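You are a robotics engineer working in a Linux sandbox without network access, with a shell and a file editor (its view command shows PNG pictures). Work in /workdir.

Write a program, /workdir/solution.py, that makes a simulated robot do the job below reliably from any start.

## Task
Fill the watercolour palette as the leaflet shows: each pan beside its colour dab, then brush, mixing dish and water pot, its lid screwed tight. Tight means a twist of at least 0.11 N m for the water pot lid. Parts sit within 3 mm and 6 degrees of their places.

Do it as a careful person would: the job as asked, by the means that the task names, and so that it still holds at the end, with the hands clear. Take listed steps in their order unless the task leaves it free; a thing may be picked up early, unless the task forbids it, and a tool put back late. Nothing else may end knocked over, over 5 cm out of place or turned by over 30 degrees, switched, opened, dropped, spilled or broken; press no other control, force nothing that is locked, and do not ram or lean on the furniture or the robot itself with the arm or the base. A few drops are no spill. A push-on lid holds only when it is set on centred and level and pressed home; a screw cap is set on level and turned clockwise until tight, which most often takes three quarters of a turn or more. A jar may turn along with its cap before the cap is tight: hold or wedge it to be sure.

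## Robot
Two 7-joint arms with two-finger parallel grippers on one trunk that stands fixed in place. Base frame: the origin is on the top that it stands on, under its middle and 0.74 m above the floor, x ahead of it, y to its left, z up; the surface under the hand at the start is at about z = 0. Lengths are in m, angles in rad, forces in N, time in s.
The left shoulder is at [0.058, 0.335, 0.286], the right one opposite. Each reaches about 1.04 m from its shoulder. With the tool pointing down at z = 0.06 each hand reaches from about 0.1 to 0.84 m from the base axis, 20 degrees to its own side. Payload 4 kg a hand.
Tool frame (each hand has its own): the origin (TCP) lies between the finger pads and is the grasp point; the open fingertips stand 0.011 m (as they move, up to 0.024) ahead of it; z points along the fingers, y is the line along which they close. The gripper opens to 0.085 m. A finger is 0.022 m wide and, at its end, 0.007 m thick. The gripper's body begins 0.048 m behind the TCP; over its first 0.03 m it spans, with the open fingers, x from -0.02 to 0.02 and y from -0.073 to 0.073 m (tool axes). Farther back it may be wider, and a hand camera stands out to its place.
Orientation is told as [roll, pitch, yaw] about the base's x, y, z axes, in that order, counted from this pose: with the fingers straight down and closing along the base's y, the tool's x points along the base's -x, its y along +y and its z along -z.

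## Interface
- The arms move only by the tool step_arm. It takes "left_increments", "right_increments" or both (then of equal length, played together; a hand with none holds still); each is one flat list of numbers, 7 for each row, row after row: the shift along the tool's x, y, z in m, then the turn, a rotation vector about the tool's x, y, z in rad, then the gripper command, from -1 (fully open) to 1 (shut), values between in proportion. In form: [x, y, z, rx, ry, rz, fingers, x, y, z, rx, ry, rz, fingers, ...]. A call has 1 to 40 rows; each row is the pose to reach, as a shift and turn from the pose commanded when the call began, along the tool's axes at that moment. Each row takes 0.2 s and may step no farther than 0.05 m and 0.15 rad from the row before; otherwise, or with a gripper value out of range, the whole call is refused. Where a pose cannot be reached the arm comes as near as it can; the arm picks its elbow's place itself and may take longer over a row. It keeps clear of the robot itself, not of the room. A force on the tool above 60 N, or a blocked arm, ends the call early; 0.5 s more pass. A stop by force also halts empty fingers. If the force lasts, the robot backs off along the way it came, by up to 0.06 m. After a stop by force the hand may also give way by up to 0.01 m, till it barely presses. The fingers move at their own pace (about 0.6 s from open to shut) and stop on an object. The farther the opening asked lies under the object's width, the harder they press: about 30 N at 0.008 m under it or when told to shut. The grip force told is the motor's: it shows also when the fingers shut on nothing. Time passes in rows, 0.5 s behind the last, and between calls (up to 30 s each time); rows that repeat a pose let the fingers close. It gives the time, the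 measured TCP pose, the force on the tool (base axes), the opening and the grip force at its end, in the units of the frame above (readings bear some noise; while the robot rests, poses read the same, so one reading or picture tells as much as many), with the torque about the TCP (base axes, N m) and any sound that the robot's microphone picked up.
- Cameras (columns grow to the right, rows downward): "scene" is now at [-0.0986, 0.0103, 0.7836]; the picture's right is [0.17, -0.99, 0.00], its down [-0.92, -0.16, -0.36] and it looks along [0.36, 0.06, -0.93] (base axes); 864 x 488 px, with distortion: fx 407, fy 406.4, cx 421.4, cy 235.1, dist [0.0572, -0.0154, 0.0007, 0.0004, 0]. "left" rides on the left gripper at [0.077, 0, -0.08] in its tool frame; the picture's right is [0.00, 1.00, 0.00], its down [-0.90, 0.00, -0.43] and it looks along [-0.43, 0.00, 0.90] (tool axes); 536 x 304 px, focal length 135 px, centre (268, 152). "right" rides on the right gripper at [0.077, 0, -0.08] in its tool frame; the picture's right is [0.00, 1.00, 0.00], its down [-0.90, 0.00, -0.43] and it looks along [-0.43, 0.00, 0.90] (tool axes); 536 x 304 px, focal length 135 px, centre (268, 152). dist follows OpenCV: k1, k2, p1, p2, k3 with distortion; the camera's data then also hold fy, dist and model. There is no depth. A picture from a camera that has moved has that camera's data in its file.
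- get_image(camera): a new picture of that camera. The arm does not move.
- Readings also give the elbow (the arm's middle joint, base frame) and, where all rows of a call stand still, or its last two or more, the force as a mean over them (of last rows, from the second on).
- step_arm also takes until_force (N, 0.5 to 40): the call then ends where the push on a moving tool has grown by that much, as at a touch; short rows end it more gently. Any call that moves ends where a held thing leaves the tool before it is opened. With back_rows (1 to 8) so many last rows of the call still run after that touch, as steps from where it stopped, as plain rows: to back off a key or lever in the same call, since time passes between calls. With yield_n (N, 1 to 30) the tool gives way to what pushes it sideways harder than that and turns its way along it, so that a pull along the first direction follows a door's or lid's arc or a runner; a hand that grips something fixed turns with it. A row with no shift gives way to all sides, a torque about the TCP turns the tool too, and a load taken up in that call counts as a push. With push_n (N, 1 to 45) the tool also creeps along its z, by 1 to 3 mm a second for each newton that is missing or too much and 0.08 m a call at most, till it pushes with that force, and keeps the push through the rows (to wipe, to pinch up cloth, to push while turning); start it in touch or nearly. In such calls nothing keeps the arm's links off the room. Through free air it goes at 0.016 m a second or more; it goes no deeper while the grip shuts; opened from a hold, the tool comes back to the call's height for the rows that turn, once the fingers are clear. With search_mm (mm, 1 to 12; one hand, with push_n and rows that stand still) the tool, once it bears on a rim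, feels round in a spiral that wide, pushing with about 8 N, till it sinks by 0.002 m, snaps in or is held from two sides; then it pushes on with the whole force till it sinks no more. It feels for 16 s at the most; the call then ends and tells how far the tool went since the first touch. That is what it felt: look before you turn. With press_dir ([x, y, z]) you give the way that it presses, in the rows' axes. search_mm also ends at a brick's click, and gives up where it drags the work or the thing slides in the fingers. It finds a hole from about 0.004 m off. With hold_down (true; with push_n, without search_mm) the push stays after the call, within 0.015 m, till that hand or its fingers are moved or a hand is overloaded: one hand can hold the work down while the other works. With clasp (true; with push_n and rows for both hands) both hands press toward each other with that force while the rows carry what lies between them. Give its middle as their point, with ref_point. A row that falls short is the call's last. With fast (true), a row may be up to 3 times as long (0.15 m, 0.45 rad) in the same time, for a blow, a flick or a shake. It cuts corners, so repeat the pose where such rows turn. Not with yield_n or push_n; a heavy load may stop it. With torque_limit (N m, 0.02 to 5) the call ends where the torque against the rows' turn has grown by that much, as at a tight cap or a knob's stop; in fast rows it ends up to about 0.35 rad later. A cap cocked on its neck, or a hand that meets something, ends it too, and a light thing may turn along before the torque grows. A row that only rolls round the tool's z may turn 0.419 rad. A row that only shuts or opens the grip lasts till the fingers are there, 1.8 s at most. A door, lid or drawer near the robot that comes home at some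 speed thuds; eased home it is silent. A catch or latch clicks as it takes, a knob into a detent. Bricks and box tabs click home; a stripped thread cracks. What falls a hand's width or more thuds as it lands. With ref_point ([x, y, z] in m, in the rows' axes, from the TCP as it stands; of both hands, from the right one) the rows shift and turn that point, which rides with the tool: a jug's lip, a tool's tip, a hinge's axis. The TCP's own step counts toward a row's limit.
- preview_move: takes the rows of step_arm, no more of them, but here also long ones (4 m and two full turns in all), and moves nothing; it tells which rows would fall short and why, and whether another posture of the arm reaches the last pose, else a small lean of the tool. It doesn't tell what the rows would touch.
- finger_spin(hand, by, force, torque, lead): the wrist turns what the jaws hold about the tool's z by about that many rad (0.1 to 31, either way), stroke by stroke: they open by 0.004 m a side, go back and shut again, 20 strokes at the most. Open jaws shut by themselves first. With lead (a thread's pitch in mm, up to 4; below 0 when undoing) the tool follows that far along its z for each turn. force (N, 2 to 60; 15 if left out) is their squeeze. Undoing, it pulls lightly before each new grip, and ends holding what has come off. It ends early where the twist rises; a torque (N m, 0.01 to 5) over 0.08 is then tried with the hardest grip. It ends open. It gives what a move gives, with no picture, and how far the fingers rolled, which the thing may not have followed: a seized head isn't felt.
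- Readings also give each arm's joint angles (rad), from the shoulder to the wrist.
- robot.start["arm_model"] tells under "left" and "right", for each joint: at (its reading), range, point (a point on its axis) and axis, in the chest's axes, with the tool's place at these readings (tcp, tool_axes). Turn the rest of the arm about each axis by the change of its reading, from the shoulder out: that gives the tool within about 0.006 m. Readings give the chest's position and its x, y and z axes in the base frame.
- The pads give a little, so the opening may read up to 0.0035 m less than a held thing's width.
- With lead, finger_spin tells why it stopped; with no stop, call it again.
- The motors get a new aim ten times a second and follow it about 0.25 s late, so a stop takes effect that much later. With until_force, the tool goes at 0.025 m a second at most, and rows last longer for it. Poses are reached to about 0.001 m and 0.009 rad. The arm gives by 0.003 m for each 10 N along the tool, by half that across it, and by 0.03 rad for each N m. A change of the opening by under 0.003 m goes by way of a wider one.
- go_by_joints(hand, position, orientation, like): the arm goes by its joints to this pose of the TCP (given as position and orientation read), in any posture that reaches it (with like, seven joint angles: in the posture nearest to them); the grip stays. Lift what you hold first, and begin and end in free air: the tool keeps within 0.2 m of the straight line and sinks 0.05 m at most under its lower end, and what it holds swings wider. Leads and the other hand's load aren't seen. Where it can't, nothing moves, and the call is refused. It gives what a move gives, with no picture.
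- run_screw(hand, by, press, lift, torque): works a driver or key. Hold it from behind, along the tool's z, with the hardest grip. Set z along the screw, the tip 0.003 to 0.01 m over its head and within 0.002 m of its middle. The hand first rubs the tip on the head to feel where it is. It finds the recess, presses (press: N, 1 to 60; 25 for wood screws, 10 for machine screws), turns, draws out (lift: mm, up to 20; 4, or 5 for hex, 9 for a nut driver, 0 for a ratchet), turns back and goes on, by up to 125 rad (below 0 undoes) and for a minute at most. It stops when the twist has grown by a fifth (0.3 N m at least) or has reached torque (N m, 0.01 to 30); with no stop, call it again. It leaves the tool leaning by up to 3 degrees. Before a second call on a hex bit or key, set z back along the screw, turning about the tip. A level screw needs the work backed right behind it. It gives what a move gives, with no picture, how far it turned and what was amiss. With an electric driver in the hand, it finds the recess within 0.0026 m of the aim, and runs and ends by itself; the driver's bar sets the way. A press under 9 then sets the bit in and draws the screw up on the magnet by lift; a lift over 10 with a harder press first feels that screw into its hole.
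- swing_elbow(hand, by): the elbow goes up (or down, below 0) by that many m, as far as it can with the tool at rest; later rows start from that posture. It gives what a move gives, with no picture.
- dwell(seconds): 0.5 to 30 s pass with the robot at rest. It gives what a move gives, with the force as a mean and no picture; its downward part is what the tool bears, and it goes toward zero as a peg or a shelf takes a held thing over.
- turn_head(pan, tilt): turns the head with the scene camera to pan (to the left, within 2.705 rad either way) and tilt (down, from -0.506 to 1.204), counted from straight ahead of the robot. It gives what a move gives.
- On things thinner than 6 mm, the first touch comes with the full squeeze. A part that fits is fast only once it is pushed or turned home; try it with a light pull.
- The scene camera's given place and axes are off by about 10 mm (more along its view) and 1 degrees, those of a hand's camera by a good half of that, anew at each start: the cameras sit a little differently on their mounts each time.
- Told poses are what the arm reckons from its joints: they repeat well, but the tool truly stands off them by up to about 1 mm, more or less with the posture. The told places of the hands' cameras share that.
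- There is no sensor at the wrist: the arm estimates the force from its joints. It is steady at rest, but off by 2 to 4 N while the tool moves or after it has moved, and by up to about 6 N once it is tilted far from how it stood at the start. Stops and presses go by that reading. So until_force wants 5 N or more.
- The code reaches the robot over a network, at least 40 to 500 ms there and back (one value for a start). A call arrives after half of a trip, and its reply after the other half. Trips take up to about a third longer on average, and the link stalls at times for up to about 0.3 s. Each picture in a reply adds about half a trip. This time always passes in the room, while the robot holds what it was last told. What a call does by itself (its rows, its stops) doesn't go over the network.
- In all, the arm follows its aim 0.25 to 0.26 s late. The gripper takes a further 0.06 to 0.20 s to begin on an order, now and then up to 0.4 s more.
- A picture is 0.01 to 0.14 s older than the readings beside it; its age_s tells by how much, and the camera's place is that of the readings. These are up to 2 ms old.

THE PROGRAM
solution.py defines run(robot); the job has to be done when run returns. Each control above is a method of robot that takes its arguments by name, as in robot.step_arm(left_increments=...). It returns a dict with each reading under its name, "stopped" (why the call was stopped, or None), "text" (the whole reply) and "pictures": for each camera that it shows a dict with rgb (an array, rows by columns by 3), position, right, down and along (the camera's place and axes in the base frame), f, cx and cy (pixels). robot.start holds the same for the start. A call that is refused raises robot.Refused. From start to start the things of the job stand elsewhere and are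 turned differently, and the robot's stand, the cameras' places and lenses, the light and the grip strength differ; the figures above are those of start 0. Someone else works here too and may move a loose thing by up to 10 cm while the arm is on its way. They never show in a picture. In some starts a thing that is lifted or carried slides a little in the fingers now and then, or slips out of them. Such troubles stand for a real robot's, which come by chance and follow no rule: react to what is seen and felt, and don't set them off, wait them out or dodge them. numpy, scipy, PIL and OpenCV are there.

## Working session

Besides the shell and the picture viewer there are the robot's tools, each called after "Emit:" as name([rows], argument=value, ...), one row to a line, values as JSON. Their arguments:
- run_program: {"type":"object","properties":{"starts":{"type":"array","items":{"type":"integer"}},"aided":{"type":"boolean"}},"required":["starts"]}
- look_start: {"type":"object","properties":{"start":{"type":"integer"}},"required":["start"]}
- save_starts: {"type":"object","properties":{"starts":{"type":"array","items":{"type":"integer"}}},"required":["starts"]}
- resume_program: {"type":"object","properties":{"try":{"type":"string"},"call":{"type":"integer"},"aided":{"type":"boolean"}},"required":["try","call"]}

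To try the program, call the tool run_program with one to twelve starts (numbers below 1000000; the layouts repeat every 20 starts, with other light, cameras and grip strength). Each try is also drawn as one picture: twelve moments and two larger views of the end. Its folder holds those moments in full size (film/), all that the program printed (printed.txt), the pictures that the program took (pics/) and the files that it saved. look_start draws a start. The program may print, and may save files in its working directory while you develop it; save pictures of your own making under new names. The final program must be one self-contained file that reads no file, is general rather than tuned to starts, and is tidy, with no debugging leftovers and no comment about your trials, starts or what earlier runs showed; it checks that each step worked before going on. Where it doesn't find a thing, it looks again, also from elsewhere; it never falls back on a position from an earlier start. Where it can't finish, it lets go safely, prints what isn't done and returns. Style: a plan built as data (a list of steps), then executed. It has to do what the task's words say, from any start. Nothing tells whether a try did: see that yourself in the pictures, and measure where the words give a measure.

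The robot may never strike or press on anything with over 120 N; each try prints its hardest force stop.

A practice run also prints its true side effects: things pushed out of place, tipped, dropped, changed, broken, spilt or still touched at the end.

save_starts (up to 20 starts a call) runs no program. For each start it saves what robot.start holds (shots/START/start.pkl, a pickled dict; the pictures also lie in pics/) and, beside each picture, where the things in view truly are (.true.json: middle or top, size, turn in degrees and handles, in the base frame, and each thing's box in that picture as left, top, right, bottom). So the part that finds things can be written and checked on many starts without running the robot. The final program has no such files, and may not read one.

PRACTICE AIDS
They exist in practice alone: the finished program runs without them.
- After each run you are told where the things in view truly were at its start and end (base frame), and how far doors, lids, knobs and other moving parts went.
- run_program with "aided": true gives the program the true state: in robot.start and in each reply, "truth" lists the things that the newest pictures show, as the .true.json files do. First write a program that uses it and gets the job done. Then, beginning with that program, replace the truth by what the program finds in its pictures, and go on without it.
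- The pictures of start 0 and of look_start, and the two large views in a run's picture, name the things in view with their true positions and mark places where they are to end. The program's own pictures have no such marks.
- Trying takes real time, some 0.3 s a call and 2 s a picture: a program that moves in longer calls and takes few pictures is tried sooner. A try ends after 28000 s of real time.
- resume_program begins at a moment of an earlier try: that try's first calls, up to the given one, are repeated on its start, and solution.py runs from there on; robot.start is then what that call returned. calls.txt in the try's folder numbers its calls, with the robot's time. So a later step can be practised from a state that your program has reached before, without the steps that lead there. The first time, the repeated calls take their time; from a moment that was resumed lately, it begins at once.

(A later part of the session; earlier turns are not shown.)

```bash
cd /workdir && ls dev && wc -l dev/p*.py && cat dev/p7*.py
```

```text
ba.pkl
ba0.py
ba1.py
ba2.py
base.py
build.sh
dbg.py
e1.py
e2.py
e3.py
e4.py
e5.py
e6.py
e7.py
ed.py
geo.py
geo2.py
lg.py
mk_old.py
mk_set.py
mont.py
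odd.sh
old.py
p1_geometry.py
p2_things.py
p3_vision.py
p4_parts.py
p5_room.py
p6_arm.py
p7_plan.py
p8_bench.py
p9_job.py
pc.py
rs.py
scenes.pkl
show.py
sol.py
t34.py
t_board.py
t_br.py
t_br2.py
t_col.py
t_det.py
t_fit.py
t_h.py
t_h2.py
t_hand.py
t_old.py
t_old2.py
t_old3.py
t_pal.py
t_plan.py
t_room.py
t_set.py
t_v.py
t_wr.py
t_x.py
v_br.py
v_d.py
v_d2.py
viz.py
x_flip.py
   96 dev/p1_geometry.py
  118 dev/p2_things.py
  200 dev/p3_vision.py
  354 dev/p4_parts.py
  174 dev/p5_room.py
  200 dev/p6_arm.py
  157 dev/p7_plan.py
  320 dev/p8_bench.py
  318 dev/p9_job.py
    8 dev/pc.py
 1945 total
# ---------------------------------------------------------------- choosing grips and views

STEEPEST = np.cos(np.radians(63))
PICK_PLAYS = (0.014, 0.009, 0.005)
RELEASE_PLAYS = (0.006, 0.0035)
LOOK_OPENING = 0.05

# Places in the tool's frame that its camera sees past the fingers.
IN_SIGHT = np.array([(0.02, 0, 0), (0.11, 0, 0), (0.05, 0.07, 0), (0.05, -0.07, 0), (0.09, 0.06, 0), (0.09, -0.06, 0)])
CLOSE = np.concatenate([IN_SIGHT + UP * z for z in (0.06, 0.08, 0.11, 0.16)])
FAR = np.concatenate([IN_SIGHT + UP * z for z in (0.14, 0.2)])


@dataclass(eq=False)
class Grip:
    """The tool's pose in a part's frame."""
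    tool: np.ndarray
    width: float
    cost: float


@dataclass(eq=False)
class Stance:
    """A tool pose at which a part is taken or left, with the fingers' opening there."""
    tool: np.ndarray
    opening: float
    cost: float


@dataclass(eq=False)
class Transfer:
    arm: Arm
    grip: Grip
    pick: Stance
    place: Stance
    cost: float
    final: bool


@functools.lru_cache(None)
def grips_of(kind):
    """All ways to grip a kind of part, the surest first."""
    patch = lattice(np.linspace(-1, 1, 13) * kind.patch[0], [0], np.linspace(-1, 1, 17) * kind.patch[1])
    grips = []
    for yaw in np.radians(range(0, 360 // kind.symmetry, 90)):
        side = flat(*kind.grip_at, yaw)
        width = 2 * abs(side[:3, 1] @ kind.half)
        for pitch, shift, depth in itertools.product(np.radians(range(-165, 181, 15)), np.arange(-3, 4) * 0.003,
                                                     0.004 - 0.0015 * np.arange(8)):
            tips = frame(turn=(0, pitch, 0)) @ DOWN @ frame((shift, 0, depth))
            x, _, z = apply(inverse(tips), patch).T
            covered = (abs(x) < 0.0111) & (z < 0)
            if width < 0.05 and covered.mean() > 0.2:
                cost = (1.5 * (1 - covered.mean()) + 1.2 * abs(pitch)
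                        + 60 * abs(patch[covered, 0].mean()) + 20 * abs(shift))
                grips.append(Grip(side @ tips @ frame((0, 0, -fingertip(width))), width, cost))
    return sorted(grips, key=lambda grip: grip.cost)


def drawn_back(tool, by):
    """The tool moved up between the planes of its fingers."""
    return frame(by * unit(UP - tool[2, 1] * tool[:3, 1])) @ tool


def best_stance(arm, room, tools, width, plays, start, limit=np.inf):
    """The easiest of these tool poses that is clear and costs less than the limit, or None."""
    tools = [tool for tool in tools if -tool[2, 2] > STEEPEST]
    costs = [arm.strain(tool) + 1.5 * (1 + tool[2, 2]) + 0.6 * np.tanh(arm.effort(start, tool)) for tool in tools]
    best = None
    for index in np.argsort(costs):
        tool = tools[index]
        for rank, play in enumerate(plays):
            cost = costs[index] + 0.35 * rank
            if cost >= limit:
                break
            gaps = room.hand_gaps(tool, width + play, width)
            cost += 0.7 * room.crowding(gaps)
            if gaps.min() > 0 and cost < limit and all(
                    room.hand_gaps(drawn_back(tool, by), width + play).min() > 0 for by in (0.015, 0.05)):
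                best, limit = Stance(tool, width + play, cost), cost
    return best


def plan_transfer(rooms, grips, poses, goals, final):
    """The best way to take a part from one of its equal poses to one of the goals, or None."""
    best, limit = None, np.inf
    for grip in grips:
        picks, places = (np.array(some) @ grip.tool for some in (poses, goals))
        if max(picks[:, 2, 2].min(), places[:, 2, 2].min()) > -STEEPEST:
            continue
        for arm, room in rooms.items():
            pick = best_stance(arm, room, picks, grip.width, PICK_PLAYS, arm.aim, limit - grip.cost)
            place = pick and best_stance(arm, room, places, grip.width, RELEASE_PLAYS, pick.tool,
                                         limit - grip.cost - pick.cost)
            if place:
                limit = grip.cost + pick.cost + place.cost
                best = Transfer(arm, grip, pick, place, limit, final)
        if grip.cost > limit or (best and grip.cost > best.grip.cost + 1):
            break
    return best


def resting(kind, spot, rest):
    """Poses of a part that lies on a spot, turned all ways."""
    return [flat(*spot, yaw) @ raised(rest, -kind.bottom(rest)) for yaw in np.radians(range(0, 360, 30))]


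def plan_detour(rooms, kind, pose, spots):
    """A transfer to a free spot that leaves a part upright, nearer to it, or handy for that; or None."""
    def plan(poses, goals):
        return plan_transfer(rooms, grips_of(kind), poses, goals, False)

    better = frame(turn=UPRIGHT if tilt_of(pose) < 2.2 else ON_SIDE if kind is PAN else ON_END)
    for spot in spots:
        transfer = plan(kind.equals(pose), resting(kind, spot, better))
        if transfer:
            return transfer
    for spot in spots if tilt_of(pose) > TIPPED else []:
        lying = resting(kind, spot, frame(turn=levelled(pose)[:3, :3]))
        onward = plan([equal for one in lying for equal in kind.equals(one)], resting(kind, spot, better))
        transfer = onward and plan(kind.equals(pose), kind.equals(onward.pick.tool @ inverse(onward.grip.tool)))
        if transfer:
            return transfer
    return None


def eye_of(tool):
    return apply(tool, CAMERA_IN_TOOL[:3, 3])


def unseen(tool, points):
    """The share of the points that the hand's camera would have out of its picture or behind the fingers."""
    seen = apply(inverse(tool @ CAMERA_IN_TOOL), points)
    x, y = (seen[:, :2] / np.maximum(seen[:, 2:], 1e-3)).T
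    return np.mean((abs(x) > 1.6) | (abs(y) > 0.95) | (y > 0.08) & (abs(x) > 0.17))


def vantage(arm, room, point, offsets, wish):
    """A tool pose that has the point in sight at one of the offsets; wish(tool, ray) adds to its cost."""
    leans = [(0, 0, 0), *ring(0.35, 0, 4), *ring(0.75, 0, 4)]
    options = []
    for yaw, lean in itertools.product(yaw_of(arm.aim @ DOWN) + np.radians(range(0, 360, 30)), leans):
        turned = flat(*point, yaw) @ frame(turn=lean) @ DOWN
        for offset in offsets:
            tool = frame(apply(turned, np.negative(offset)), turned[:3, :3])
            sight = eye_of(tool) - point
            if 0.6 < unit(sight)[2] < 0.975:
                cost = arm.strain(tool) + 0.6 * np.linalg.norm(lean) + 8 * np.linalg.norm(sight)
                if cost < np.inf:
                    options.append((cost + arm.effort(arm.aim, tool) + wish(tool, unit(sight)), tool))
    for _, tool in sorted(options, key=lambda option: option[0]):
        gaps = room.hand_gaps(tool, LOOK_OPENING)
        if gaps.min() > 0.015 and not room.crowding(gaps) and not room.hides(eye_of(tool), point, 0.03):
            return tool
    raise Setback("there is no room to look from")
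```

```bash
cd /workdir && cat dev/p8*.py
```

```text
# ---------------------------------------------------------------- keeping track of things

POST = [Solid(frame(), (0.064, 0.064, 0.03), True, 0.02),
        Solid(frame((0.005, 0, 0)), (0.07, 0.03, 0.1), berth=0.02),
        rod(np.zeros(3), np.array([-0.09, 0, 0.5]), 0.035)]
TABLE = Solid(frame((0, 0, -0.5)), (2, 2, 0.501))
LIKELY = 5.5
LOOKOUTS = np.r_[lattice([0.08], [0.47, 0.2, -0.2, -0.47], [0]), lattice([0.27, 0.5], [0.4, -0.2, -0.5], [0]),
                 lattice([0.2, 0.42], [0.1], [0])]


class Bench:
    """What is known about the things on the table, and the ways to find out more."""

    def __init__(self, robot):
        self.robot = robot
        self.arms = [Arm(robot, "left", 1), Arm(robot, "right", -1)]
        self.head = Camera()
        self.palette = None
        self.boards, self.fixtures = [], []
        self.loose, self.placed = {}, set()
        self.refuted = []
        self.tight = False

    def place_of(self, name):
        return self.palette @ PLACES[name]

    def poses(self):
        return {**{name: guess.pose for name, guess in self.loose.items()},
                **{name: self.place_of(name) for name in self.placed}}

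    def ground(self, point):
        """The height of the palette, board or table under a point."""
        for pose, corners in [(self.palette, TRAY), *((board, BOARD) for board in self.boards)]:
            local = (point[:2] - pose[:2, 3]) @ pose[:2, :2]
            if min(*(corners[0, :2] - local), *(local - corners[2, :2])) > 0.004:
                return corners[0, 2]
        return 0.0

    def possible(self, kind, pose):
        """Whether a part could lie at this pose."""
        floor = FLOOR if self.ground(pose[:3, 3]) == FLOOR else 0
        return (-0.004 < kind.bottom(levelled(pose)) - floor < 0.04
                and Room(POST + self.fixtures).distances(pose[None, :3, 3]).min() > -0.003)

    def sits(self, found):
        """Whether a measured part is in its place."""
        kind = KINDS[found.name]
        off = inverse(self.place_of(found.name)) @ found.pose
        turn = 0 if kind.round else abs(wrap(yaw_of(off) * kind.symmetry)) / kind.symmetry
        proud = apply(off, kind.corners * (1, 1, 0))[:, 2].max()
        aside, above = (0.002, 0.0038) if kind is BRUSH else (0.0024, 0.0025)
        return (np.hypot(*off[:2, 3]) < aside and proud < above and turn < 0.1 and tilt_of(off) < 0.2
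                and (kind is not LID or self.tight))

    def sits_as_well(self, views, found):
        """Whether a part that is measured just off its place fits the views no worse when put there."""
        place = self.place_of(found.name)
        if apart(found.pose, place) > 0.005 or tilt_of(found.pose) > TIPPED:
            return False
        pose, matched = fit_part(views, found.name, place, spread(0.0007, 0.0002, 0.005, 0.02), 1)
        return 1 - matched < found.cost + 0.04 and self.sits(Guess(found.name, pose, 0))

    def room(self, arm=None, without=None, boards=True):
        """Everything that an arm has to keep clear of."""
        solids = [TABLE, *POST, *self.fixtures]
        solids += [] if self.palette is None else palette_solids(self.palette)
        solids += [s for board in self.boards if boards for s in board_solids(board)]
        solids += [s for other in self.arms for s in other.solids(other is not arm)]
        solids += [s for name, pose in self.poses().items() if name != without for s in part_solids(name, pose)]
        return Room(solids)

    def travel(self, arm, tool, opening=None):
        arm.travel(tool, self.room(arm), opening)

    def park(self, *arms):
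        for arm in arms:
            if steps_between(arm.aim, arm.home, 0.02) > 1:
                self.travel(arm, arm.home, LOOK_OPENING)
                arm.untangle()

    def use(self, arm):
        self.park(*(other for other in self.arms if other is not arm or other.tangled()))
        self.arm = arm

    def nearest_arm(self, point):
        def cost(arm):
            distance = np.linalg.norm(point[:2] - arm.shoulder[:2])
            return max(0, 0.3 - distance, 3 * (distance - 0.52)) + 0.1 * (arm is not self.arm)

        return min(self.arms, key=cost)

    def look_from(self, tool, opening=LOOK_OPENING):
        self.travel(self.arm, tool, opening)
        return self.arm.look()

    def look_at(self, point, offsets, wish=lambda tool, ray: 0):
        return self.look_from(vantage(self.arm, self.room(self.arm), point, offsets, wish))

    def overview(self, pan=0.0, tilt=1.15):
        self.park(*self.arms)
        self.robot.turn_head(pan=pan, tilt=tilt)
        return View(self.robot.get_image(camera="scene")["pictures"]["scene"], self.head)

    def survey(self):
        """Find the palette, calibrate all cameras on it and list what lies around it."""
        view = self.sight_palette()
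        fit_camera(self.head, [(view, trace_dabs(view, self.palette))], self.palette, True)
        self.note_fixtures(view)
        for arm in reversed(self.arms):
            self.calibrate(arm)
        view = self.overview()
        rough = spot_palette(view, self.palette[:2, 3], 0.03)
        if rough is not None and apart(rough, self.palette) < 0.025:
            fit_camera(self.head, [(view, trace_dabs(view, rough))], self.palette, True)
        self.head.colours = self.arm.camera.colours
        self.note_fixtures(view)
        self.take_stock(view, LIKELY)

    def sight_palette(self):
        for pan in (0.0, 0.5, -0.5):
            view = self.overview(pan)
            palette = spot_palette(view)
            if palette is not None and len(trace_dabs(view, palette)) >= 3:
                self.palette = palette
                return view
        raise Setback("the palette is not to be seen")

    def note_fixtures(self, view):
        leaflet = find_leaflet(view, self.palette)
        self.boards = find_boards(view)
        self.fixtures = [Solid(frame(point), (0.016, 0.016, 0.05), True, 0.015) for point in find_clutter(view)]
        self.fixtures += [] if leaflet is None else leaflet_solids(leaflet)

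    def calibrate(self, arm):
        """Learn a hand camera's mount from views of the dabs with the hand turned all ways."""
        self.use(arm)
        sightings = []
        twists = arm.side * np.array([-2.0, -1.0, 0.0, 1.0, 2.0, 1.5, 0.5, -0.5, -1.5])
        for twist, spot in zip(twists, itertools.cycle((0, 2, 0, 3, 0))):
            try:
                view = self.look_at(apply(self.palette, UP * FLOOR), CLOSE[spot::len(IN_SIGHT)][1:],
                                    lambda tool, ray: 3 * abs(arm.twist(tool) - twist))
            except Setback:
                continue
            rough = spot_palette(view, self.palette[:2, 3], 0.12)
            dabs = {} if rough is None else trace_dabs(view, rough)
            if len(dabs) < 3:
                continue
            if fit_mount(sightings + [(view, dabs)], rough)[2] > 0.6:
                sightings = []
            sightings.append((view, dabs))
            arm.camera.mount, self.palette, _ = fit_mount(sightings, rough)
            sightings = [(view, trace_dabs(view, self.palette) or dabs) for view, dabs in sightings]
            if len(sightings) == 5:
                self.palette = fit_camera(arm.camera, sightings, self.palette)
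                return
        raise Setback(f"the {arm.name} camera's views of the palette do not agree")

    def track_palette(self, view):
        """Update the palette's pose from a view; tells whether it was seen."""
        palette = fit_palette(view, self.palette, 2)
        if palette is None:
            rough = spot_palette(view, self.palette[:2, 3], 0.13)
            palette = None if rough is None else fit_palette(view, rough, 5)
        if palette is not None:
            self.palette = palette
        return palette is not None

    def find_palette(self):
        """Look for the palette's dabs from above it, or else with the head."""
        view = self.look_at(self.palette[:3, 3], FAR, lambda tool, ray: 4 * unseen(tool, apply(self.palette, DABS)))
        if not self.track_palette(view):
            self.sight_palette()
            raise Setback("the palette has moved")

    def doubt(self, guess):
        """What speaks against a guess beyond its looks."""
        def colour(guess):
            return KINDS[guess.name].face(guess.pose).colour or guess.name

        point = guess.pose[:3, 3]
        misses = [apart(miss.pose, guess.pose) < 0.015 for miss in self.refuted if colour(miss) == colour(guess)]
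        levels = {self.ground(beside) for beside in point + ring(0.03, 0, 8)}
        unpropped = 0.2 < tilt_of(guess.pose) < 1 and levels in ({0}, {BOARD_TOP})
        like_a_cell = colour(guess) in ("white", "grey") and self.ground(point) == FLOOR
        by_fixture = Room(POST + self.fixtures).distances(point[None]).min() < 0.012
        doubt = 2.5 * sum(misses) + 2 * unpropped + 3 * like_a_cell + 1.5 * by_fixture
        return doubt + (colour(guess) == "white") * (1.2 + min(len(misses), 2) + 2 * (point[0] < 0.1))

    def take_stock(self, view, limit, names=KINDS):
        """Note the likely places of the parts that are unaccounted for."""
        room, guesses = self.room(None if view.camera is self.head else self.arm), []
        for name in [name for name in names if name not in self.poses()]:
            some = [guess for guess in guess_poses(view, name, self.ground) if guess.cost + self.doubt(guess) < limit
                    and not room.hides(view.pose[:3, 3], guess.pose[:3, 3] + UP * 0.005, 0.03)]
            for guess in some[:4]:
                pose, matched = fit_part([view], name, guess.pose, spread(0.003, 0.001, 0.03, 0.2), 2)
                odd = view.camera is not self.head and KINDS[name].face(pose).rimmed and paint_in([view], pose) != name
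                guesses.append(Guess(name, pose, guess.cost + self.doubt(guess) + 5 * (1 - matched) + 2 * odd))
        for guess in sorted(guesses, key=lambda g: g.cost):
            rivals = [self.loose[name].cost if name in self.loose else 0 for name in self.overlapping(guess)]
            if guess.name not in self.loose and all(2 * guess.cost + 1 - rival < limit for rival in rivals):
                if guess.cost < limit:
                    self.loose[guess.name] = guess

    def overlapping(self, guess):
        """The other parts that are thought to be at the very place of this one."""
        return [name for name, pose in self.poses().items()
                if name != guess.name and np.linalg.norm((pose - guess.pose)[:3, 3] * (1, 1, 1.5)) < 0.016]

    def search(self, name):
        """Look for a part, with the head and then with the hands."""
        def views():
            view = self.overview()
            self.note_fixtures(view)
            yield view
            for point in LOOKOUTS:
                self.use(self.nearest_arm(point))
                with contextlib.suppress(Setback):
                    yield self.look_at(point, FAR)

        seen = []
        for view in views():
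            seen.append(view)
            self.take_stock(view, LIKELY)
            if name in self.loose:
                return
        for limit, view in itertools.product((7, 8.5, 11), seen):
            self.take_stock(view, limit, [name])
            if name in self.loose:
                self.use(self.nearest_arm(self.loose[name].pose[:3, 3]))
                with contextlib.suppress(Setback):
                    return self.measure(name, first=True)
                self.loose.pop(name, None)
        self.refuted.clear()
        raise Setback("it is not to be seen")

    def measure(self, name, stance=None, first=False):
        """Measure a loose part in two close views, the first or the last from a given stance."""
        known, arm = self.loose[name], self.arm
        point, axis = known.pose[:3, 3], known.pose[:3, 2]
        on_edge = abs(axis[2]) < 0.7
        axis = axis * np.sign(axis @ (eye_of(arm.aim) - point if on_edge else UP))
        corners = apply(known.pose, KINDS[name].corners)
        blind = known.pose[:3, 1] * (name == "brush")

        def from_front(tool, ray):
            return 10 * max(0, (0.45 if on_edge else 0.7) - axis @ ray) + 4 * unseen(tool, corners)

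        def from_aside(tool, ray):
            alike = np.dot(*(unit(way - way @ blind * blind) for way in (ray, eye_of(stance.tool) - point)))
            return from_front(tool, -ray if on_edge else ray) + arm.effort(tool, stance.tool) + 30 * max(0, alike - 0.85)

        stance = stance or Stance(vantage(arm, self.room(arm), point, CLOSE, from_front), LOOK_OPENING, 0)
        looks = [lambda: self.look_at(point, CLOSE, from_aside), lambda: self.look_from(stance.tool, stance.opening)]
        views = [look() for look in (looks[::-1] if first else looks)]
        if apart(known.pose, self.palette) < 0.16:
            self.track_palette(max(views, key=lambda view: len(trace_dabs(view, self.palette))))
        self.revise(views, known)
        self.note_neighbours(views, name, point)
        if name not in self.poses():
            self.refuted.append(known)
            self.take_stock(views[-1], LIKELY)
            raise Setback("it is not where it was thought to be")

    def revise(self, views, known):
        """Put what close views show in the place of a guess."""
        found = measure_part(views, known, self.ground, self.possible)
        if self.loose.get(known.name) is known:
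            del self.loose[known.name]
        if found and found.name in PAINTS:
            if PAN.face(found.pose).colour:
                found.pose = paint_side(views, found.pose)
            else:
                found.name = paint_in(views, found.pose)
        if found is None or found.name in self.placed:
            return
        for name in self.overlapping(found):
            self.loose.pop(name, None)
        if self.sits(found) or self.sits_as_well(views, found):
            self.loose.pop(found.name, None)
            self.placed.add(found.name)
        else:
            self.loose[found.name] = settle(views, found, self.ground)

    def note_neighbours(self, views, name, point):
        for other in [other for other in KINDS if other not in self.placed | {name}]:
            known = self.loose.get(other)
            if known and np.linalg.norm(known.pose[:3, 3] - point) < 0.07:
                if all(in_sight(view, other, known.pose) for view in views):
                    self.revise(views, known)
                if not self.overlapping(known) and any(
                        g.cost < 4 for view in views for g in guess_poses(view, other, self.ground, point, 0.08)):
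                    self.loose.setdefault(other, known)
            else:
                for guess in guess_poses(views[-1], other, self.ground, point, 0.07)[:1]:
                    if guess.cost + self.doubt(guess) < 2.5 and not KINDS[other].face(guess.pose).colour:
                        self.revise(views, guess)

    def free_spots(self, name, near, arm):
        """Level, free spots for a part, those near a point and handy for an arm first."""
        radius = np.hypot(*KINDS[name].half[:2]) + 0.01
        spots = lattice(np.arange(0.14, 0.46, 0.015), np.arange(-0.36, 0.36, 0.015), [0])
        space = self.room(self.arm, name, boards=False).distances(spots + UP * 0.01)[1:].min(0)
        for board in self.boards:
            beyond = (abs(apply(inverse(board), spots)) - BOARD[0])[:, :2].max(1)
            spots[beyond < 0, 2] = BOARD_TOP
            space = np.minimum(space, abs(beyond))
        reach = np.linalg.norm(spots[:, :2] - arm.shoulder[:2], axis=1)
        costs = (np.linalg.norm(spots - near, axis=1) - 8 * np.minimum(space, radius + 0.025)
                 + 5 * np.maximum(abs(reach - 0.43) - 0.13, 0) + 5 * np.maximum(0.19 - np.hypot(*spots.T[:2]), 0))
        chosen = []
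        for index in np.argsort(costs):
            if space[index] > min(radius, 0.04) and all(np.linalg.norm(spots[index] - c) > 0.08 for c in chosen):
                chosen.append(spots[index])
        return chosen
```

```bash
cd /workdir && cat dev/p9*.py
```

```text
# ---------------------------------------------------------------- the job

HOVER = 0.045
SQUEEZE = 0.007
DRAWN_IN = 0.0008
MOST_SLIDE = 0.008
VAGUE = 20
LID_PITCH = 0.0022
LID_TRAVEL = 0.0033
LID_TORQUE = 0.25
LEAST_THREAD = 3.5
ATTEMPTS = 20

# The middle pan of each three goes in first: the brush's cradles leave room to grip it only by its sides.
PLAN = [
    ("survey",),
    *(("put", name) for name in ("orange", "yellow", "red", "purple", "pink", "blue",
                                 "green", "teal", "ochre", "grey", "brown", "black")),
    ("inspect", *PAINTS),
    ("put", "brush"),
    ("put", "dish"),
    ("put", "pot"),
    ("put", "lid"),
    ("inspect", "dish", "lid"),
    ("inspect", *PAINTS, "brush"),
    ("withdraw",),
]


@dataclass(eq=False)
class Load:
    """A part in the fingers, with its pose in the tool's frame."""
    name: str
    pose: np.ndarray
    width: float


class Job(Bench):
    """The steps of the plan."""

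    def __init__(self, robot):
        super().__init__(robot)
        self.load = None
        self.staged = set()
        self.threaded = 0

    def put(self, name):
        """Bring a part to its place, by way of a free spot where no single grip will do."""
        for _ in range(4):
            if name not in self.placed:
                self.transfer(name)
        if name not in self.placed:
            raise Setback("it does not sit in its place")
        for arm in self.arms:
            arm.spoilt.clear()

    def inspect(self, *names):
        """Look the parts over from two sides, and put back any that is out of its place."""
        self.use(self.nearest_arm(self.palette[:3, 3]))
        corners = np.concatenate([apply(self.place_of(name), oblong(*KINDS[name].half)) for name in names])

        def from_side(side, tool, ray):
            return 6 * abs(ray @ self.palette[:3, 1] - side) + 10 * max(0, 0.85 - ray[2]) + 30 * unseen(tool, corners)

        views = [self.look_at((corners.min(0) + corners.max(0)) / 2, CLOSE, functools.partial(from_side, side))
                 for side in (0.38, -0.38)]
        if not any(self.track_palette(view) for view in reversed(views)):
            self.find_palette()
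        for name in [name for name in names if name in self.placed]:
            self.placed.remove(name)
            expected = Guess(name, self.place_of(name), 0)
            self.revise(views, expected)
            if name not in self.poses():
                self.loose[name] = expected
        for name in names:
            self.put(name)

    def withdraw(self):
        self.park(*self.arms)

    def recover(self):
        """Get the hand free and empty after a setback."""
        arm = self.arm
        if arm.aim[2, 3] < TRAVEL_HEIGHT:
            arm.follow([drawn_back(arm.aim, 0.035)])
        if self.load and self.holding():
            self.set_aside()
        elif self.load:
            name, point = self.load.name, (arm.aim @ self.load.pose)[:3, 3]
            self.loose[name] = Guess(name, flat(*point[:2], self.ground(point) + KINDS[name].half[2]), VAGUE)
            self.load = None

    def plan(self, name):
        """The best transfer of a loose part: to its place, or else to a free spot."""
        kind, pose = KINDS[name], self.loose[name].pose
        rooms = {arm: self.room(arm, name) for arm in self.arms}
        poses, places = kind.equals(pose), kind.equals(self.place_of(name))
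        fitting = [grip for grip in grips_of(kind) if kind is not LID or np.allclose(grip.tool[:2, 2:], 0)]
        direct = plan_transfer(rooms, fitting, poses, places, True) if tilt_of(pose) < TIPPED else None
        if direct and direct.grip.cost < 1.7 and direct.cost < 3:
            return direct
        ideal = plan_transfer(rooms, fitting, [raised(place, 0.04) for place in places], places, True)
        if direct and (name in self.staged or ideal is None):
            return direct
        if ideal is None:
            raise Setback("there is no room for the fingers at its place")
        transfer = plan_detour(rooms, kind, pose, self.free_spots(name, pose[:3, 3], ideal.arm)[:5]) or direct
        if transfer is None:
            raise Setback("there is no room to grip it")
        return transfer

    def transfer(self, name):
        if name not in self.loose:
            self.search(name)
        transfer = self.approach(name)
        if transfer is None:
            return
        if name == "lid" and self.tight:
            return self.reseat_pot()
        self.grasp(name, transfer)
        if name == "lid" and self.threaded and apart(self.arm.pose, self.place_of(name)) < 0.006:
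            self.screw()
        else:
            self.arm.move(drawn_back(self.arm.aim, 0.025), stride=0.02)
            if not transfer.final:
                return self.set_down(transfer.place)
            if not self.insert(transfer.place):
                return self.set_aside()
        self.measure(name, Stance(self.arm.aim, LOOK_OPENING, 0), first=True)

    def reseat_pot(self):
        """Set the pot in again where its tight lid shows it to be out of its place."""
        self.placed.remove("pot")
        self.loose["pot"] = Guess("pot", self.loose.pop("lid").pose @ inverse(PLACES["lid"]) @ PLACES["pot"], VAGUE)
        self.put("pot")
        self.placed.add("lid")

    def approach(self, name):
        """Measure a part and stand over it; gives the transfer to make, or None if it is in place."""
        for _ in range(3):
            known, transfer = self.loose[name], None
            tipped = tilt_of(known.pose) > TIPPED
            if not tipped and known.cost < VAGUE and apart(known.pose, self.place_of(name)) > 0.002:
                with contextlib.suppress(Setback):
                    transfer = self.plan(name)
            self.use(transfer.arm if transfer else self.nearest_arm(known.pose[:3, 3]))
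            hover = transfer and Stance(drawn_back(transfer.pick.tool, HOVER), transfer.pick.opening + 0.008, 0)
            self.measure(name, hover, first=not hover)
            if name in self.placed:
                return None
            if tilt_of(self.loose[name].pose) > TIPPED:
                if tipped:
                    break
            else:
                transfer = self.plan(name)
                if transfer.arm is self.arm and self.arm.effort(self.arm.aim, transfer.pick.tool) < 0.2:
                    return transfer
        return self.plan(name)

    def holding(self):
        return -0.004 < self.arm.gap - self.load.width < 0.003

    def grasp(self, name, transfer):
        arm, pick = transfer.arm, transfer.pick
        self.use(arm)
        arm.travel(drawn_back(pick.tool, 0.025), self.room(arm, name), pick.opening)
        if arm.feel(pick.tool) or steps_between(arm.pose, pick.tool, 0.0025) > 1:
            arm.spoilt.append(pick.tool)
            raise Setback("the fingers met something on the way down")
        arm.set_opening(transfer.grip.width - SQUEEZE)
        x, _, z = (inverse(arm.pose) @ pick.tool @ inverse(transfer.grip.tool))[:3, 3]
        pose = inverse(transfer.grip.tool)
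        self.load = Load(name, frame((x, pose[1, 3], z - DRAWN_IN), pose[:3, :3]), transfer.grip.width)
        if not self.holding():
            self.load = None
            arm.spoilt.append(pick.tool)
            arm.set_opening(pick.opening)
            raise Setback("the fingers did not close on it")
        del self.loose[name]
        self.refuted.clear()

    def travel(self, arm, tool, opening=None):
        """Move a hand to a pose; one that holds a part keeps its grip."""
        if self.load is None or arm is not self.arm:
            return super().travel(arm, tool, opening)
        corners = apply(self.load.pose, KINDS[self.load.name].corners)
        arm.travel(tool, self.room(arm), load=np.r_[corners, along_sides(corners, 3)])
        if not self.holding():
            raise Setback("it slipped out of the fingers")

    def release(self, opening, pose):
        """Let go of the load, which is then taken to lie at the given pose."""
        self.arm.set_opening(opening)
        self.loose[self.load.name] = Guess(self.load.name, pose, 0)
        self.load = None
        self.arm.move(drawn_back(self.arm.aim, HOVER), stride=0.02)

    def set_down(self, place):
        arm, load = self.arm, self.load
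        self.travel(arm, raised(place.tool, 0.02))
        self.staged.add(load.name)
        arm.feel(raised(place.tool, -0.009))
        self.release(place.opening + 0.004, arm.pose @ load.pose)

    def set_aside(self):
        """Put the load on the handiest free spot, to be gripped anew."""
        arm, load = self.arm, self.load
        rests = [frame(), frame(turn=levelled(arm.aim @ load.pose)[:3, :3])]
        for rest, spot in itertools.product(rests, self.free_spots(load.name, arm.aim[:3, 3], arm)):
            tools = [goal @ inverse(load.pose) for goal in resting(KINDS[load.name], spot, rest)]
            place = best_stance(arm, self.room(arm), [raised(tool, 0.003) for tool in tools],
                                load.width, RELEASE_PLAYS, arm.aim)
            if place:
                return self.set_down(place)
        return self.set_down(Stance(raised(arm.aim, 0.03 - arm.aim[2, 3]), load.width + RELEASE_PLAYS[0], 0))

    def insert(self, place):
        """Set the load in its place; gives False, still holding it, if it needs a new grip."""
        arm, load = self.arm, self.load
        seat = inverse(self.palette) @ place.tool @ load.pose
        seat = min(KINDS[load.name].equals(PLACES[load.name]), key=lambda pose: steps_between(pose, seat, 1))
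        for looked in (False, True):
            self.travel(arm, raised(self.palette @ seat @ inverse(load.pose), 0.025))
            view = arm.look()
            pose = measure_load(view, load)
            if pose is None:
                return False
            if not self.track_palette(view) and not looked:
                self.find_palette()
                continue
            tool = self.palette @ seat @ inverse(pose)
            if apart(tool, arm.pose) < 0.006:
                break
        else:
            self.travel(arm, raised(tool, 0.025))
        if load.name == "lid":
            tool = raised(tool, LID_TRAVEL)
        if not self.lower(tool):
            return False
        if load.name == "lid":
            self.threaded = 0
            self.screw()
        else:
            self.release(place.opening, self.palette @ seat)
        return True

    def lower(self, tool):
        """Lower the load by touch, feeling to the sides if it rests on a rim; tells whether it got down."""
        arm, sinks = self.arm, KINDS[self.load.name].sinks

        def height_at(shift):
            aim = frame(apply(flat(0, 0, 0, yaw_of(tool @ DOWN)), (*shift, 0))) @ tool
            if not arm.feel(raised(aim, sinks + 0.008)):
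                arm.feel(raised(aim, -0.002))
            if not self.holding():
                raise Setback("it slipped out of the fingers")
            return arm.pose[2, 3] - tool[2, 3]

        heights = {}
        for shift in ((0, 0), (0.0015, 0), (-0.0015, 0), (0, 0.0015), (0, -0.0015), (0.003, 0), (-0.003, 0)):
            heights[shift] = height_at(shift)
            if heights[shift] < 0.56 * sinks:
                return True
            arm.move(raised(arm.aim, sinks + 0.002))
        shift = min(heights, key=lambda shift: heights[shift] + 0.5 * np.hypot(*shift))
        return self.load.name != "lid" and heights[shift] < MOST_SLIDE and height_at(shift) < MOST_SLIDE

    def screw(self):
        """Turn the lid on the pot until it is tight, backing it off if it binds early, and let go."""
        arm, self.load = self.arm, None
        self.loose["lid"] = Guess("lid", self.place_of("lid"), 0)
        for _ in range(3):
            rolled, why = arm.spin(12, force=15, torque=LID_TORQUE, lead=1000 * LID_PITCH)
            self.threaded += rolled
            self.tight = "torque asked" in why and self.threaded > LEAST_THREAD
            if self.tight:
                break
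            if self.threaded < LEAST_THREAD:
                arm.spin(-self.threaded - 1, force=30)
                self.threaded = 0
        arm.move(drawn_back(arm.aim, HOVER), stride=0.02)


def measure_load(view, load):
    """The pose of a held part in the tool's frame; None if it has slid far in the fingers.

    One view cannot tell a shift along the tool's x from one along its z, so each gets half the blame.
    The brush shows neither: it is checked once it lies in its cradles.
    """
    if load.name == "brush":
        return load.pose
    pose, matched = fit_part([view], load.name, view.tool @ load.pose,
                             np.array([0.003, 0.0004, 0.0003, 0.02, 0.04, 0.02]), 4, held=True)
    shift = (inverse(view.tool) @ pose - load.pose)[0, 3]
    if matched < 0.3 or abs(shift) > 0.005:
        return None
    return frame(np.clip(shift, -0.0012, 0.0012) * np.array([0.55, 0, 0.55])) @ load.pose


def run(robot):
    job = Job(robot)
    troubles = (Setback, robot.Refused)
    for index, (action, *things) in enumerate(PLAN):
        for attempt in range(ATTEMPTS):
            try:
                if attempt:
                    job.recover()
                getattr(job, action)(*things)
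                break
            except troubles as trouble:
                print(f"{action} {' '.join(things)}: {trouble}")
        else:
            with contextlib.suppress(*troubles):
                job.recover()
                job.withdraw()
            print("Not done:", "; ".join(" ".join(step) for step in PLAN[index:]))
            return
    print("The palette is filled and the lid is tight.")
```

```bash
cd /workdir && cat dev/p1*.py dev/p2*.py
```

```text
"""Fill the watercolour palette: twelve pans, brush, mixing dish, water pot and its lid.

The colour dabs on the palette calibrate the cameras and give the reference colours.
Every part is measured from close by, gripped, measured again in the fingers, set down
by touch and checked in its place.  Poses are 4 x 4 matrices in the base frame.
"""
import contextlib
import functools
import itertools
from dataclasses import dataclass, field

import cv2
import numpy as np
from scipy.optimize import least_squares
from scipy.spatial.transform import Rotation


# ---------------------------------------------------------------- geometry

UP = np.array([0.0, 0.0, 1.0])


def frame(position=(0, 0, 0), turn=(0, 0, 0)):
    """Pose from a position and a rotation vector or matrix."""
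    pose = np.eye(4)
    turn = np.asarray(turn, float)
    pose[:3, :3] = turn if turn.ndim == 2 else cv2.Rodrigues(turn)[0]
    pose[:3, 3] = position
    return pose


def flat(x, y, z, yaw=0.0):
    return frame((x, y, z), (0, 0, yaw))


def inverse(pose):
    return frame(-pose[:3, :3].T @ pose[:3, 3], pose[:3, :3].T)


def apply(pose, points):
    return np.asarray(points, float) @ pose[:3, :3].T + pose[:3, 3]


def raised(pose, by):
    return frame(UP * by) @ pose


def turn_of(pose):
    return Rotation.from_matrix(pose[:3, :3]).as_rotvec()


def yaw_of(pose):
    return np.arctan2(pose[1, 0] - pose[0, 1], pose[0, 0] + pose[1, 1])


def tilt_of(pose):
    return np.arccos(np.clip(pose[2, 2], -1, 1))


def apart(a, b):
    """Level distance between two poses."""
    return np.linalg.norm(a[:2, 3] - b[:2, 3])


def blend(a, b, share):
    step = inverse(a) @ b
    return a @ frame(step[:3, 3] * share, turn_of(step) * share)


def wrap(angle):
    return (angle + np.pi) % (2 * np.pi) - np.pi


def unit(vectors):
    return vectors / np.maximum(np.linalg.norm(vectors, axis=-1, keepdims=True), 1e-12)


def lattice(xs, ys, zs):
    return np.stack(np.meshgrid(xs, ys, zs, indexing="ij"), -1).reshape(-1, 3).astype(float)


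def oblong(half_x, half_y, z):
    return np.array([(half_x, half_y, z), (-half_x, half_y, z),
                     (-half_x, -half_y, z), (half_x, -half_y, z)])


def along_sides(corners, count):
    shares = (np.arange(count)[:, None, None] + 0.5) / count
    return (corners * (1 - shares) + np.roll(corners, -1, 0) * shares).reshape(-1, 3)


def ring(radius, z, count=24):
    angles = np.arange(count) * 2 * np.pi / count
    return np.c_[radius * np.cos(angles), radius * np.sin(angles), np.full(count, z)]


# ---------------------------------------------------------------- the things

# Rough colours, as shares of the palette's white, in the order of the dabs.
PAINTS = {
    "yellow": (0.95, 0.78, 0.12), "orange": (0.92, 0.40, 0.11), "red": (0.76, 0.14, 0.13),
    "pink": (0.93, 0.40, 0.66), "purple": (0.32, 0.17, 0.58), "blue": (0.16, 0.26, 0.72),
    "teal": (0.11, 0.58, 0.59), "green": (0.20, 0.53, 0.15), "ochre": (0.88, 0.73, 0.38),
    "brown": (0.38, 0.20, 0.15), "grey": (0.48, 0.51, 0.56), "black": (0.11, 0.11, 0.12),
}
COLOURS = {**PAINTS, "brush": (0.36, 0.10, 0.11), "dish": (0.88, 0.81, 0.63),
           "pot": (0.22, 0.42, 0.52), "lid": (0.15, 0.15, 0.17), "white": (0.9, 0.9, 0.9)}

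# The palette's frame lies on the table under the middle of the dabs.
FLOOR = 0.018
DABS = lattice([0.0573, -0.0573], 0.058 - 0.0232 * np.arange(6), [FLOOR + 0.0006])
TRAY = oblong(0.069, 0.114, FLOOR) - (0, 0.037, 0)
ROW = 0.0313
SEATS_Y = -0.114

QUARTER = np.pi / 2
UPRIGHT, ON_SIDE, ON_END, OVER = (0, 0, 0), (QUARTER, 0, 0), (0, QUARTER, 0), (np.pi, 0, 0)
TIPPED = 0.55
LEANING = ((0.35, 0, 0), (0, 0.35, 0), (0.7, 0, 0))


@dataclass(eq=False)
class Face:
    """How a part shows when it lies in certain ways: convex outlines of one colour.

    normal: the way that a flat face looks; None for the outline of a whole body.
    rimmed: a thin white line runs round it; blur then makes it look smaller than it is.
    """
    outlines: list
    rests: tuple
    tolerance: float
    normal: tuple = None
    colour: str = None
    rimmed: bool = False

    def __post_init__(self):
        self.turns = np.array([(flat(0, 0, 0, yaw) @ frame(turn=rest))[:3, :3]
                               for rest in self.rests for yaw in np.radians(np.arange(0, 360, 6))])


@dataclass(eq=False)
class Kind:
    """A kind of part, in its own frame, which has the palette's axes once it is in place.

    patch: half the length and height of what the fingers can bear on, round grip_at.
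    sinks: how far it goes down past the rim of its seat.
    mouth: the radius and height of its open end, if it is hollow.
    """
    half: np.ndarray
    symmetry: int
    faces: list
    patch: tuple
    sinks: float
    grip_at: tuple = (0, 0, 0)
    mouth: tuple = None

    def __post_init__(self):
        self.half = np.array(self.half)
        x, y, z = self.half
        self.round = self.symmetry > 4
        self.corners = np.concatenate([ring(x, h) if self.round else oblong(x, y, h) for h in (-z, z)])

    def face(self, pose):
        """The face that shows from above."""
        return max(self.faces, key=lambda face: pose[2, :3] @ face.normal if face.normal else 0.65)

    def bottom(self, pose):
        return apply(pose, self.corners)[:, 2].min()

    def equals(self, pose):
        """The poses that look the same as this one."""
        return [pose @ flat(0, 0, 0, 2 * np.pi * k / self.symmetry) for k in range(self.symmetry)]


def handle_ring(radius, y):
    return ring(radius, y, 12)[:, [0, 2, 1]]


PAN = Kind((0.015, 0.0095, 0.006), 2, patch=(0.0095, 0.006), sinks=0.0043, faces=[
    Face([np.r_[oblong(0.014, 0.0085, 0.0059), oblong(0.014, 0.0085, 0.0064)]],
         (UPRIGHT, *LEANING), 0.12, (0, 0, 1), rimmed=True),
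    Face([lattice([-0.015, 0.015], [0.0095], [-0.006, 0.006])], (ON_SIDE,), 0.16, (0, 1, 0), "white"),
    Face([lattice([-0.015], [-0.0095, 0.0095], [-0.006, 0.006])], (ON_END,), 0.16, (-1, 0, 0), "white"),
    Face([oblong(0.015, 0.0095, -0.006)], (OVER,), 0.16, (0, 0, -1), "white")])
HANDLE = (-0.0283, 0.067)
BRUSH = Kind((0.0045, 0.067, 0.0045), 1, patch=(0.009, 0.002), sinks=0.0075, grip_at=(0, 0.007, -0.002), faces=[
    Face([np.r_[handle_ring(0.0044, HANDLE[0]), handle_ring(0.0041, 0.035), handle_ring(0.0023, HANDLE[1])]],
         (UPRIGHT,), 0.18)])
DISH = Kind((0.022, 0.022, 0.0075), 24, patch=(0.004, 0.007), sinks=0.0058, mouth=(0.0205, 0.007), faces=[
    Face([ring(0.022, 0.0068), ring(0.019, 0.0068)], (UPRIGHT, LEANING[0]), 0.25, (0, 0, 1)),
    Face([ring(0.022, -0.0068)], (OVER,), 0.2, (0, 0, -1)),
    Face([np.r_[ring(0.022, -0.0072), ring(0.022, 0.0072)]], (ON_SIDE,), 0.2)])
POT = Kind((0.018, 0.018, 0.018), 4, patch=(0.011, 0.009), sinks=0.011, grip_at=(0, 0, -0.002), mouth=(0.012, 0.018), faces=[
    Face([np.r_[oblong(0.018, 0.018, -0.018), oblong(0.018, 0.018, 0.010), ring(0.014, 0.018)]],
         (UPRIGHT, ON_SIDE), 0.22)])
LID = Kind((0.017, 0.017, 0.0062), 24, patch=(0.004, 0.003), sinks=0.004, mouth=(0.013, -0.0062), faces=[
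    Face([np.r_[ring(0.017, -0.0062), ring(0.017, 0.0062)]], (UPRIGHT, LEANING[0], ON_SIDE), 0.15)])
KINDS = {**dict.fromkeys(PAINTS, PAN), "brush": BRUSH, "dish": DISH, "pot": POT, "lid": LID}

PLACES = {
    **{name: flat(np.sign(dab[0]) * ROW, dab[1], FLOOR + 0.006) for name, dab in zip(PAINTS, DABS)},
    "brush": flat(0, -0.009, FLOOR + 0.0115),
    "dish": flat(-ROW, SEATS_Y, FLOOR + 0.0075),
    "pot": flat(ROW, SEATS_Y, FLOOR + 0.018),
    "lid": flat(ROW, SEATS_Y, FLOOR + 0.035),
}

# The leaflet's frame lies at the middle of its foot, with z up along its leaning face.
LEAFLET_LEAN = frame(turn=(0, 0.47, 0))
LEAFLET = np.array([(0, -0.21, 0.297), (0, -0.21, 0.002), (0, 0.21, 0.002), (0, 0.21, 0.297)])
BOARD_TOP = 0.006
BOARD = oblong(0.12, 0.125, BOARD_TOP)
```

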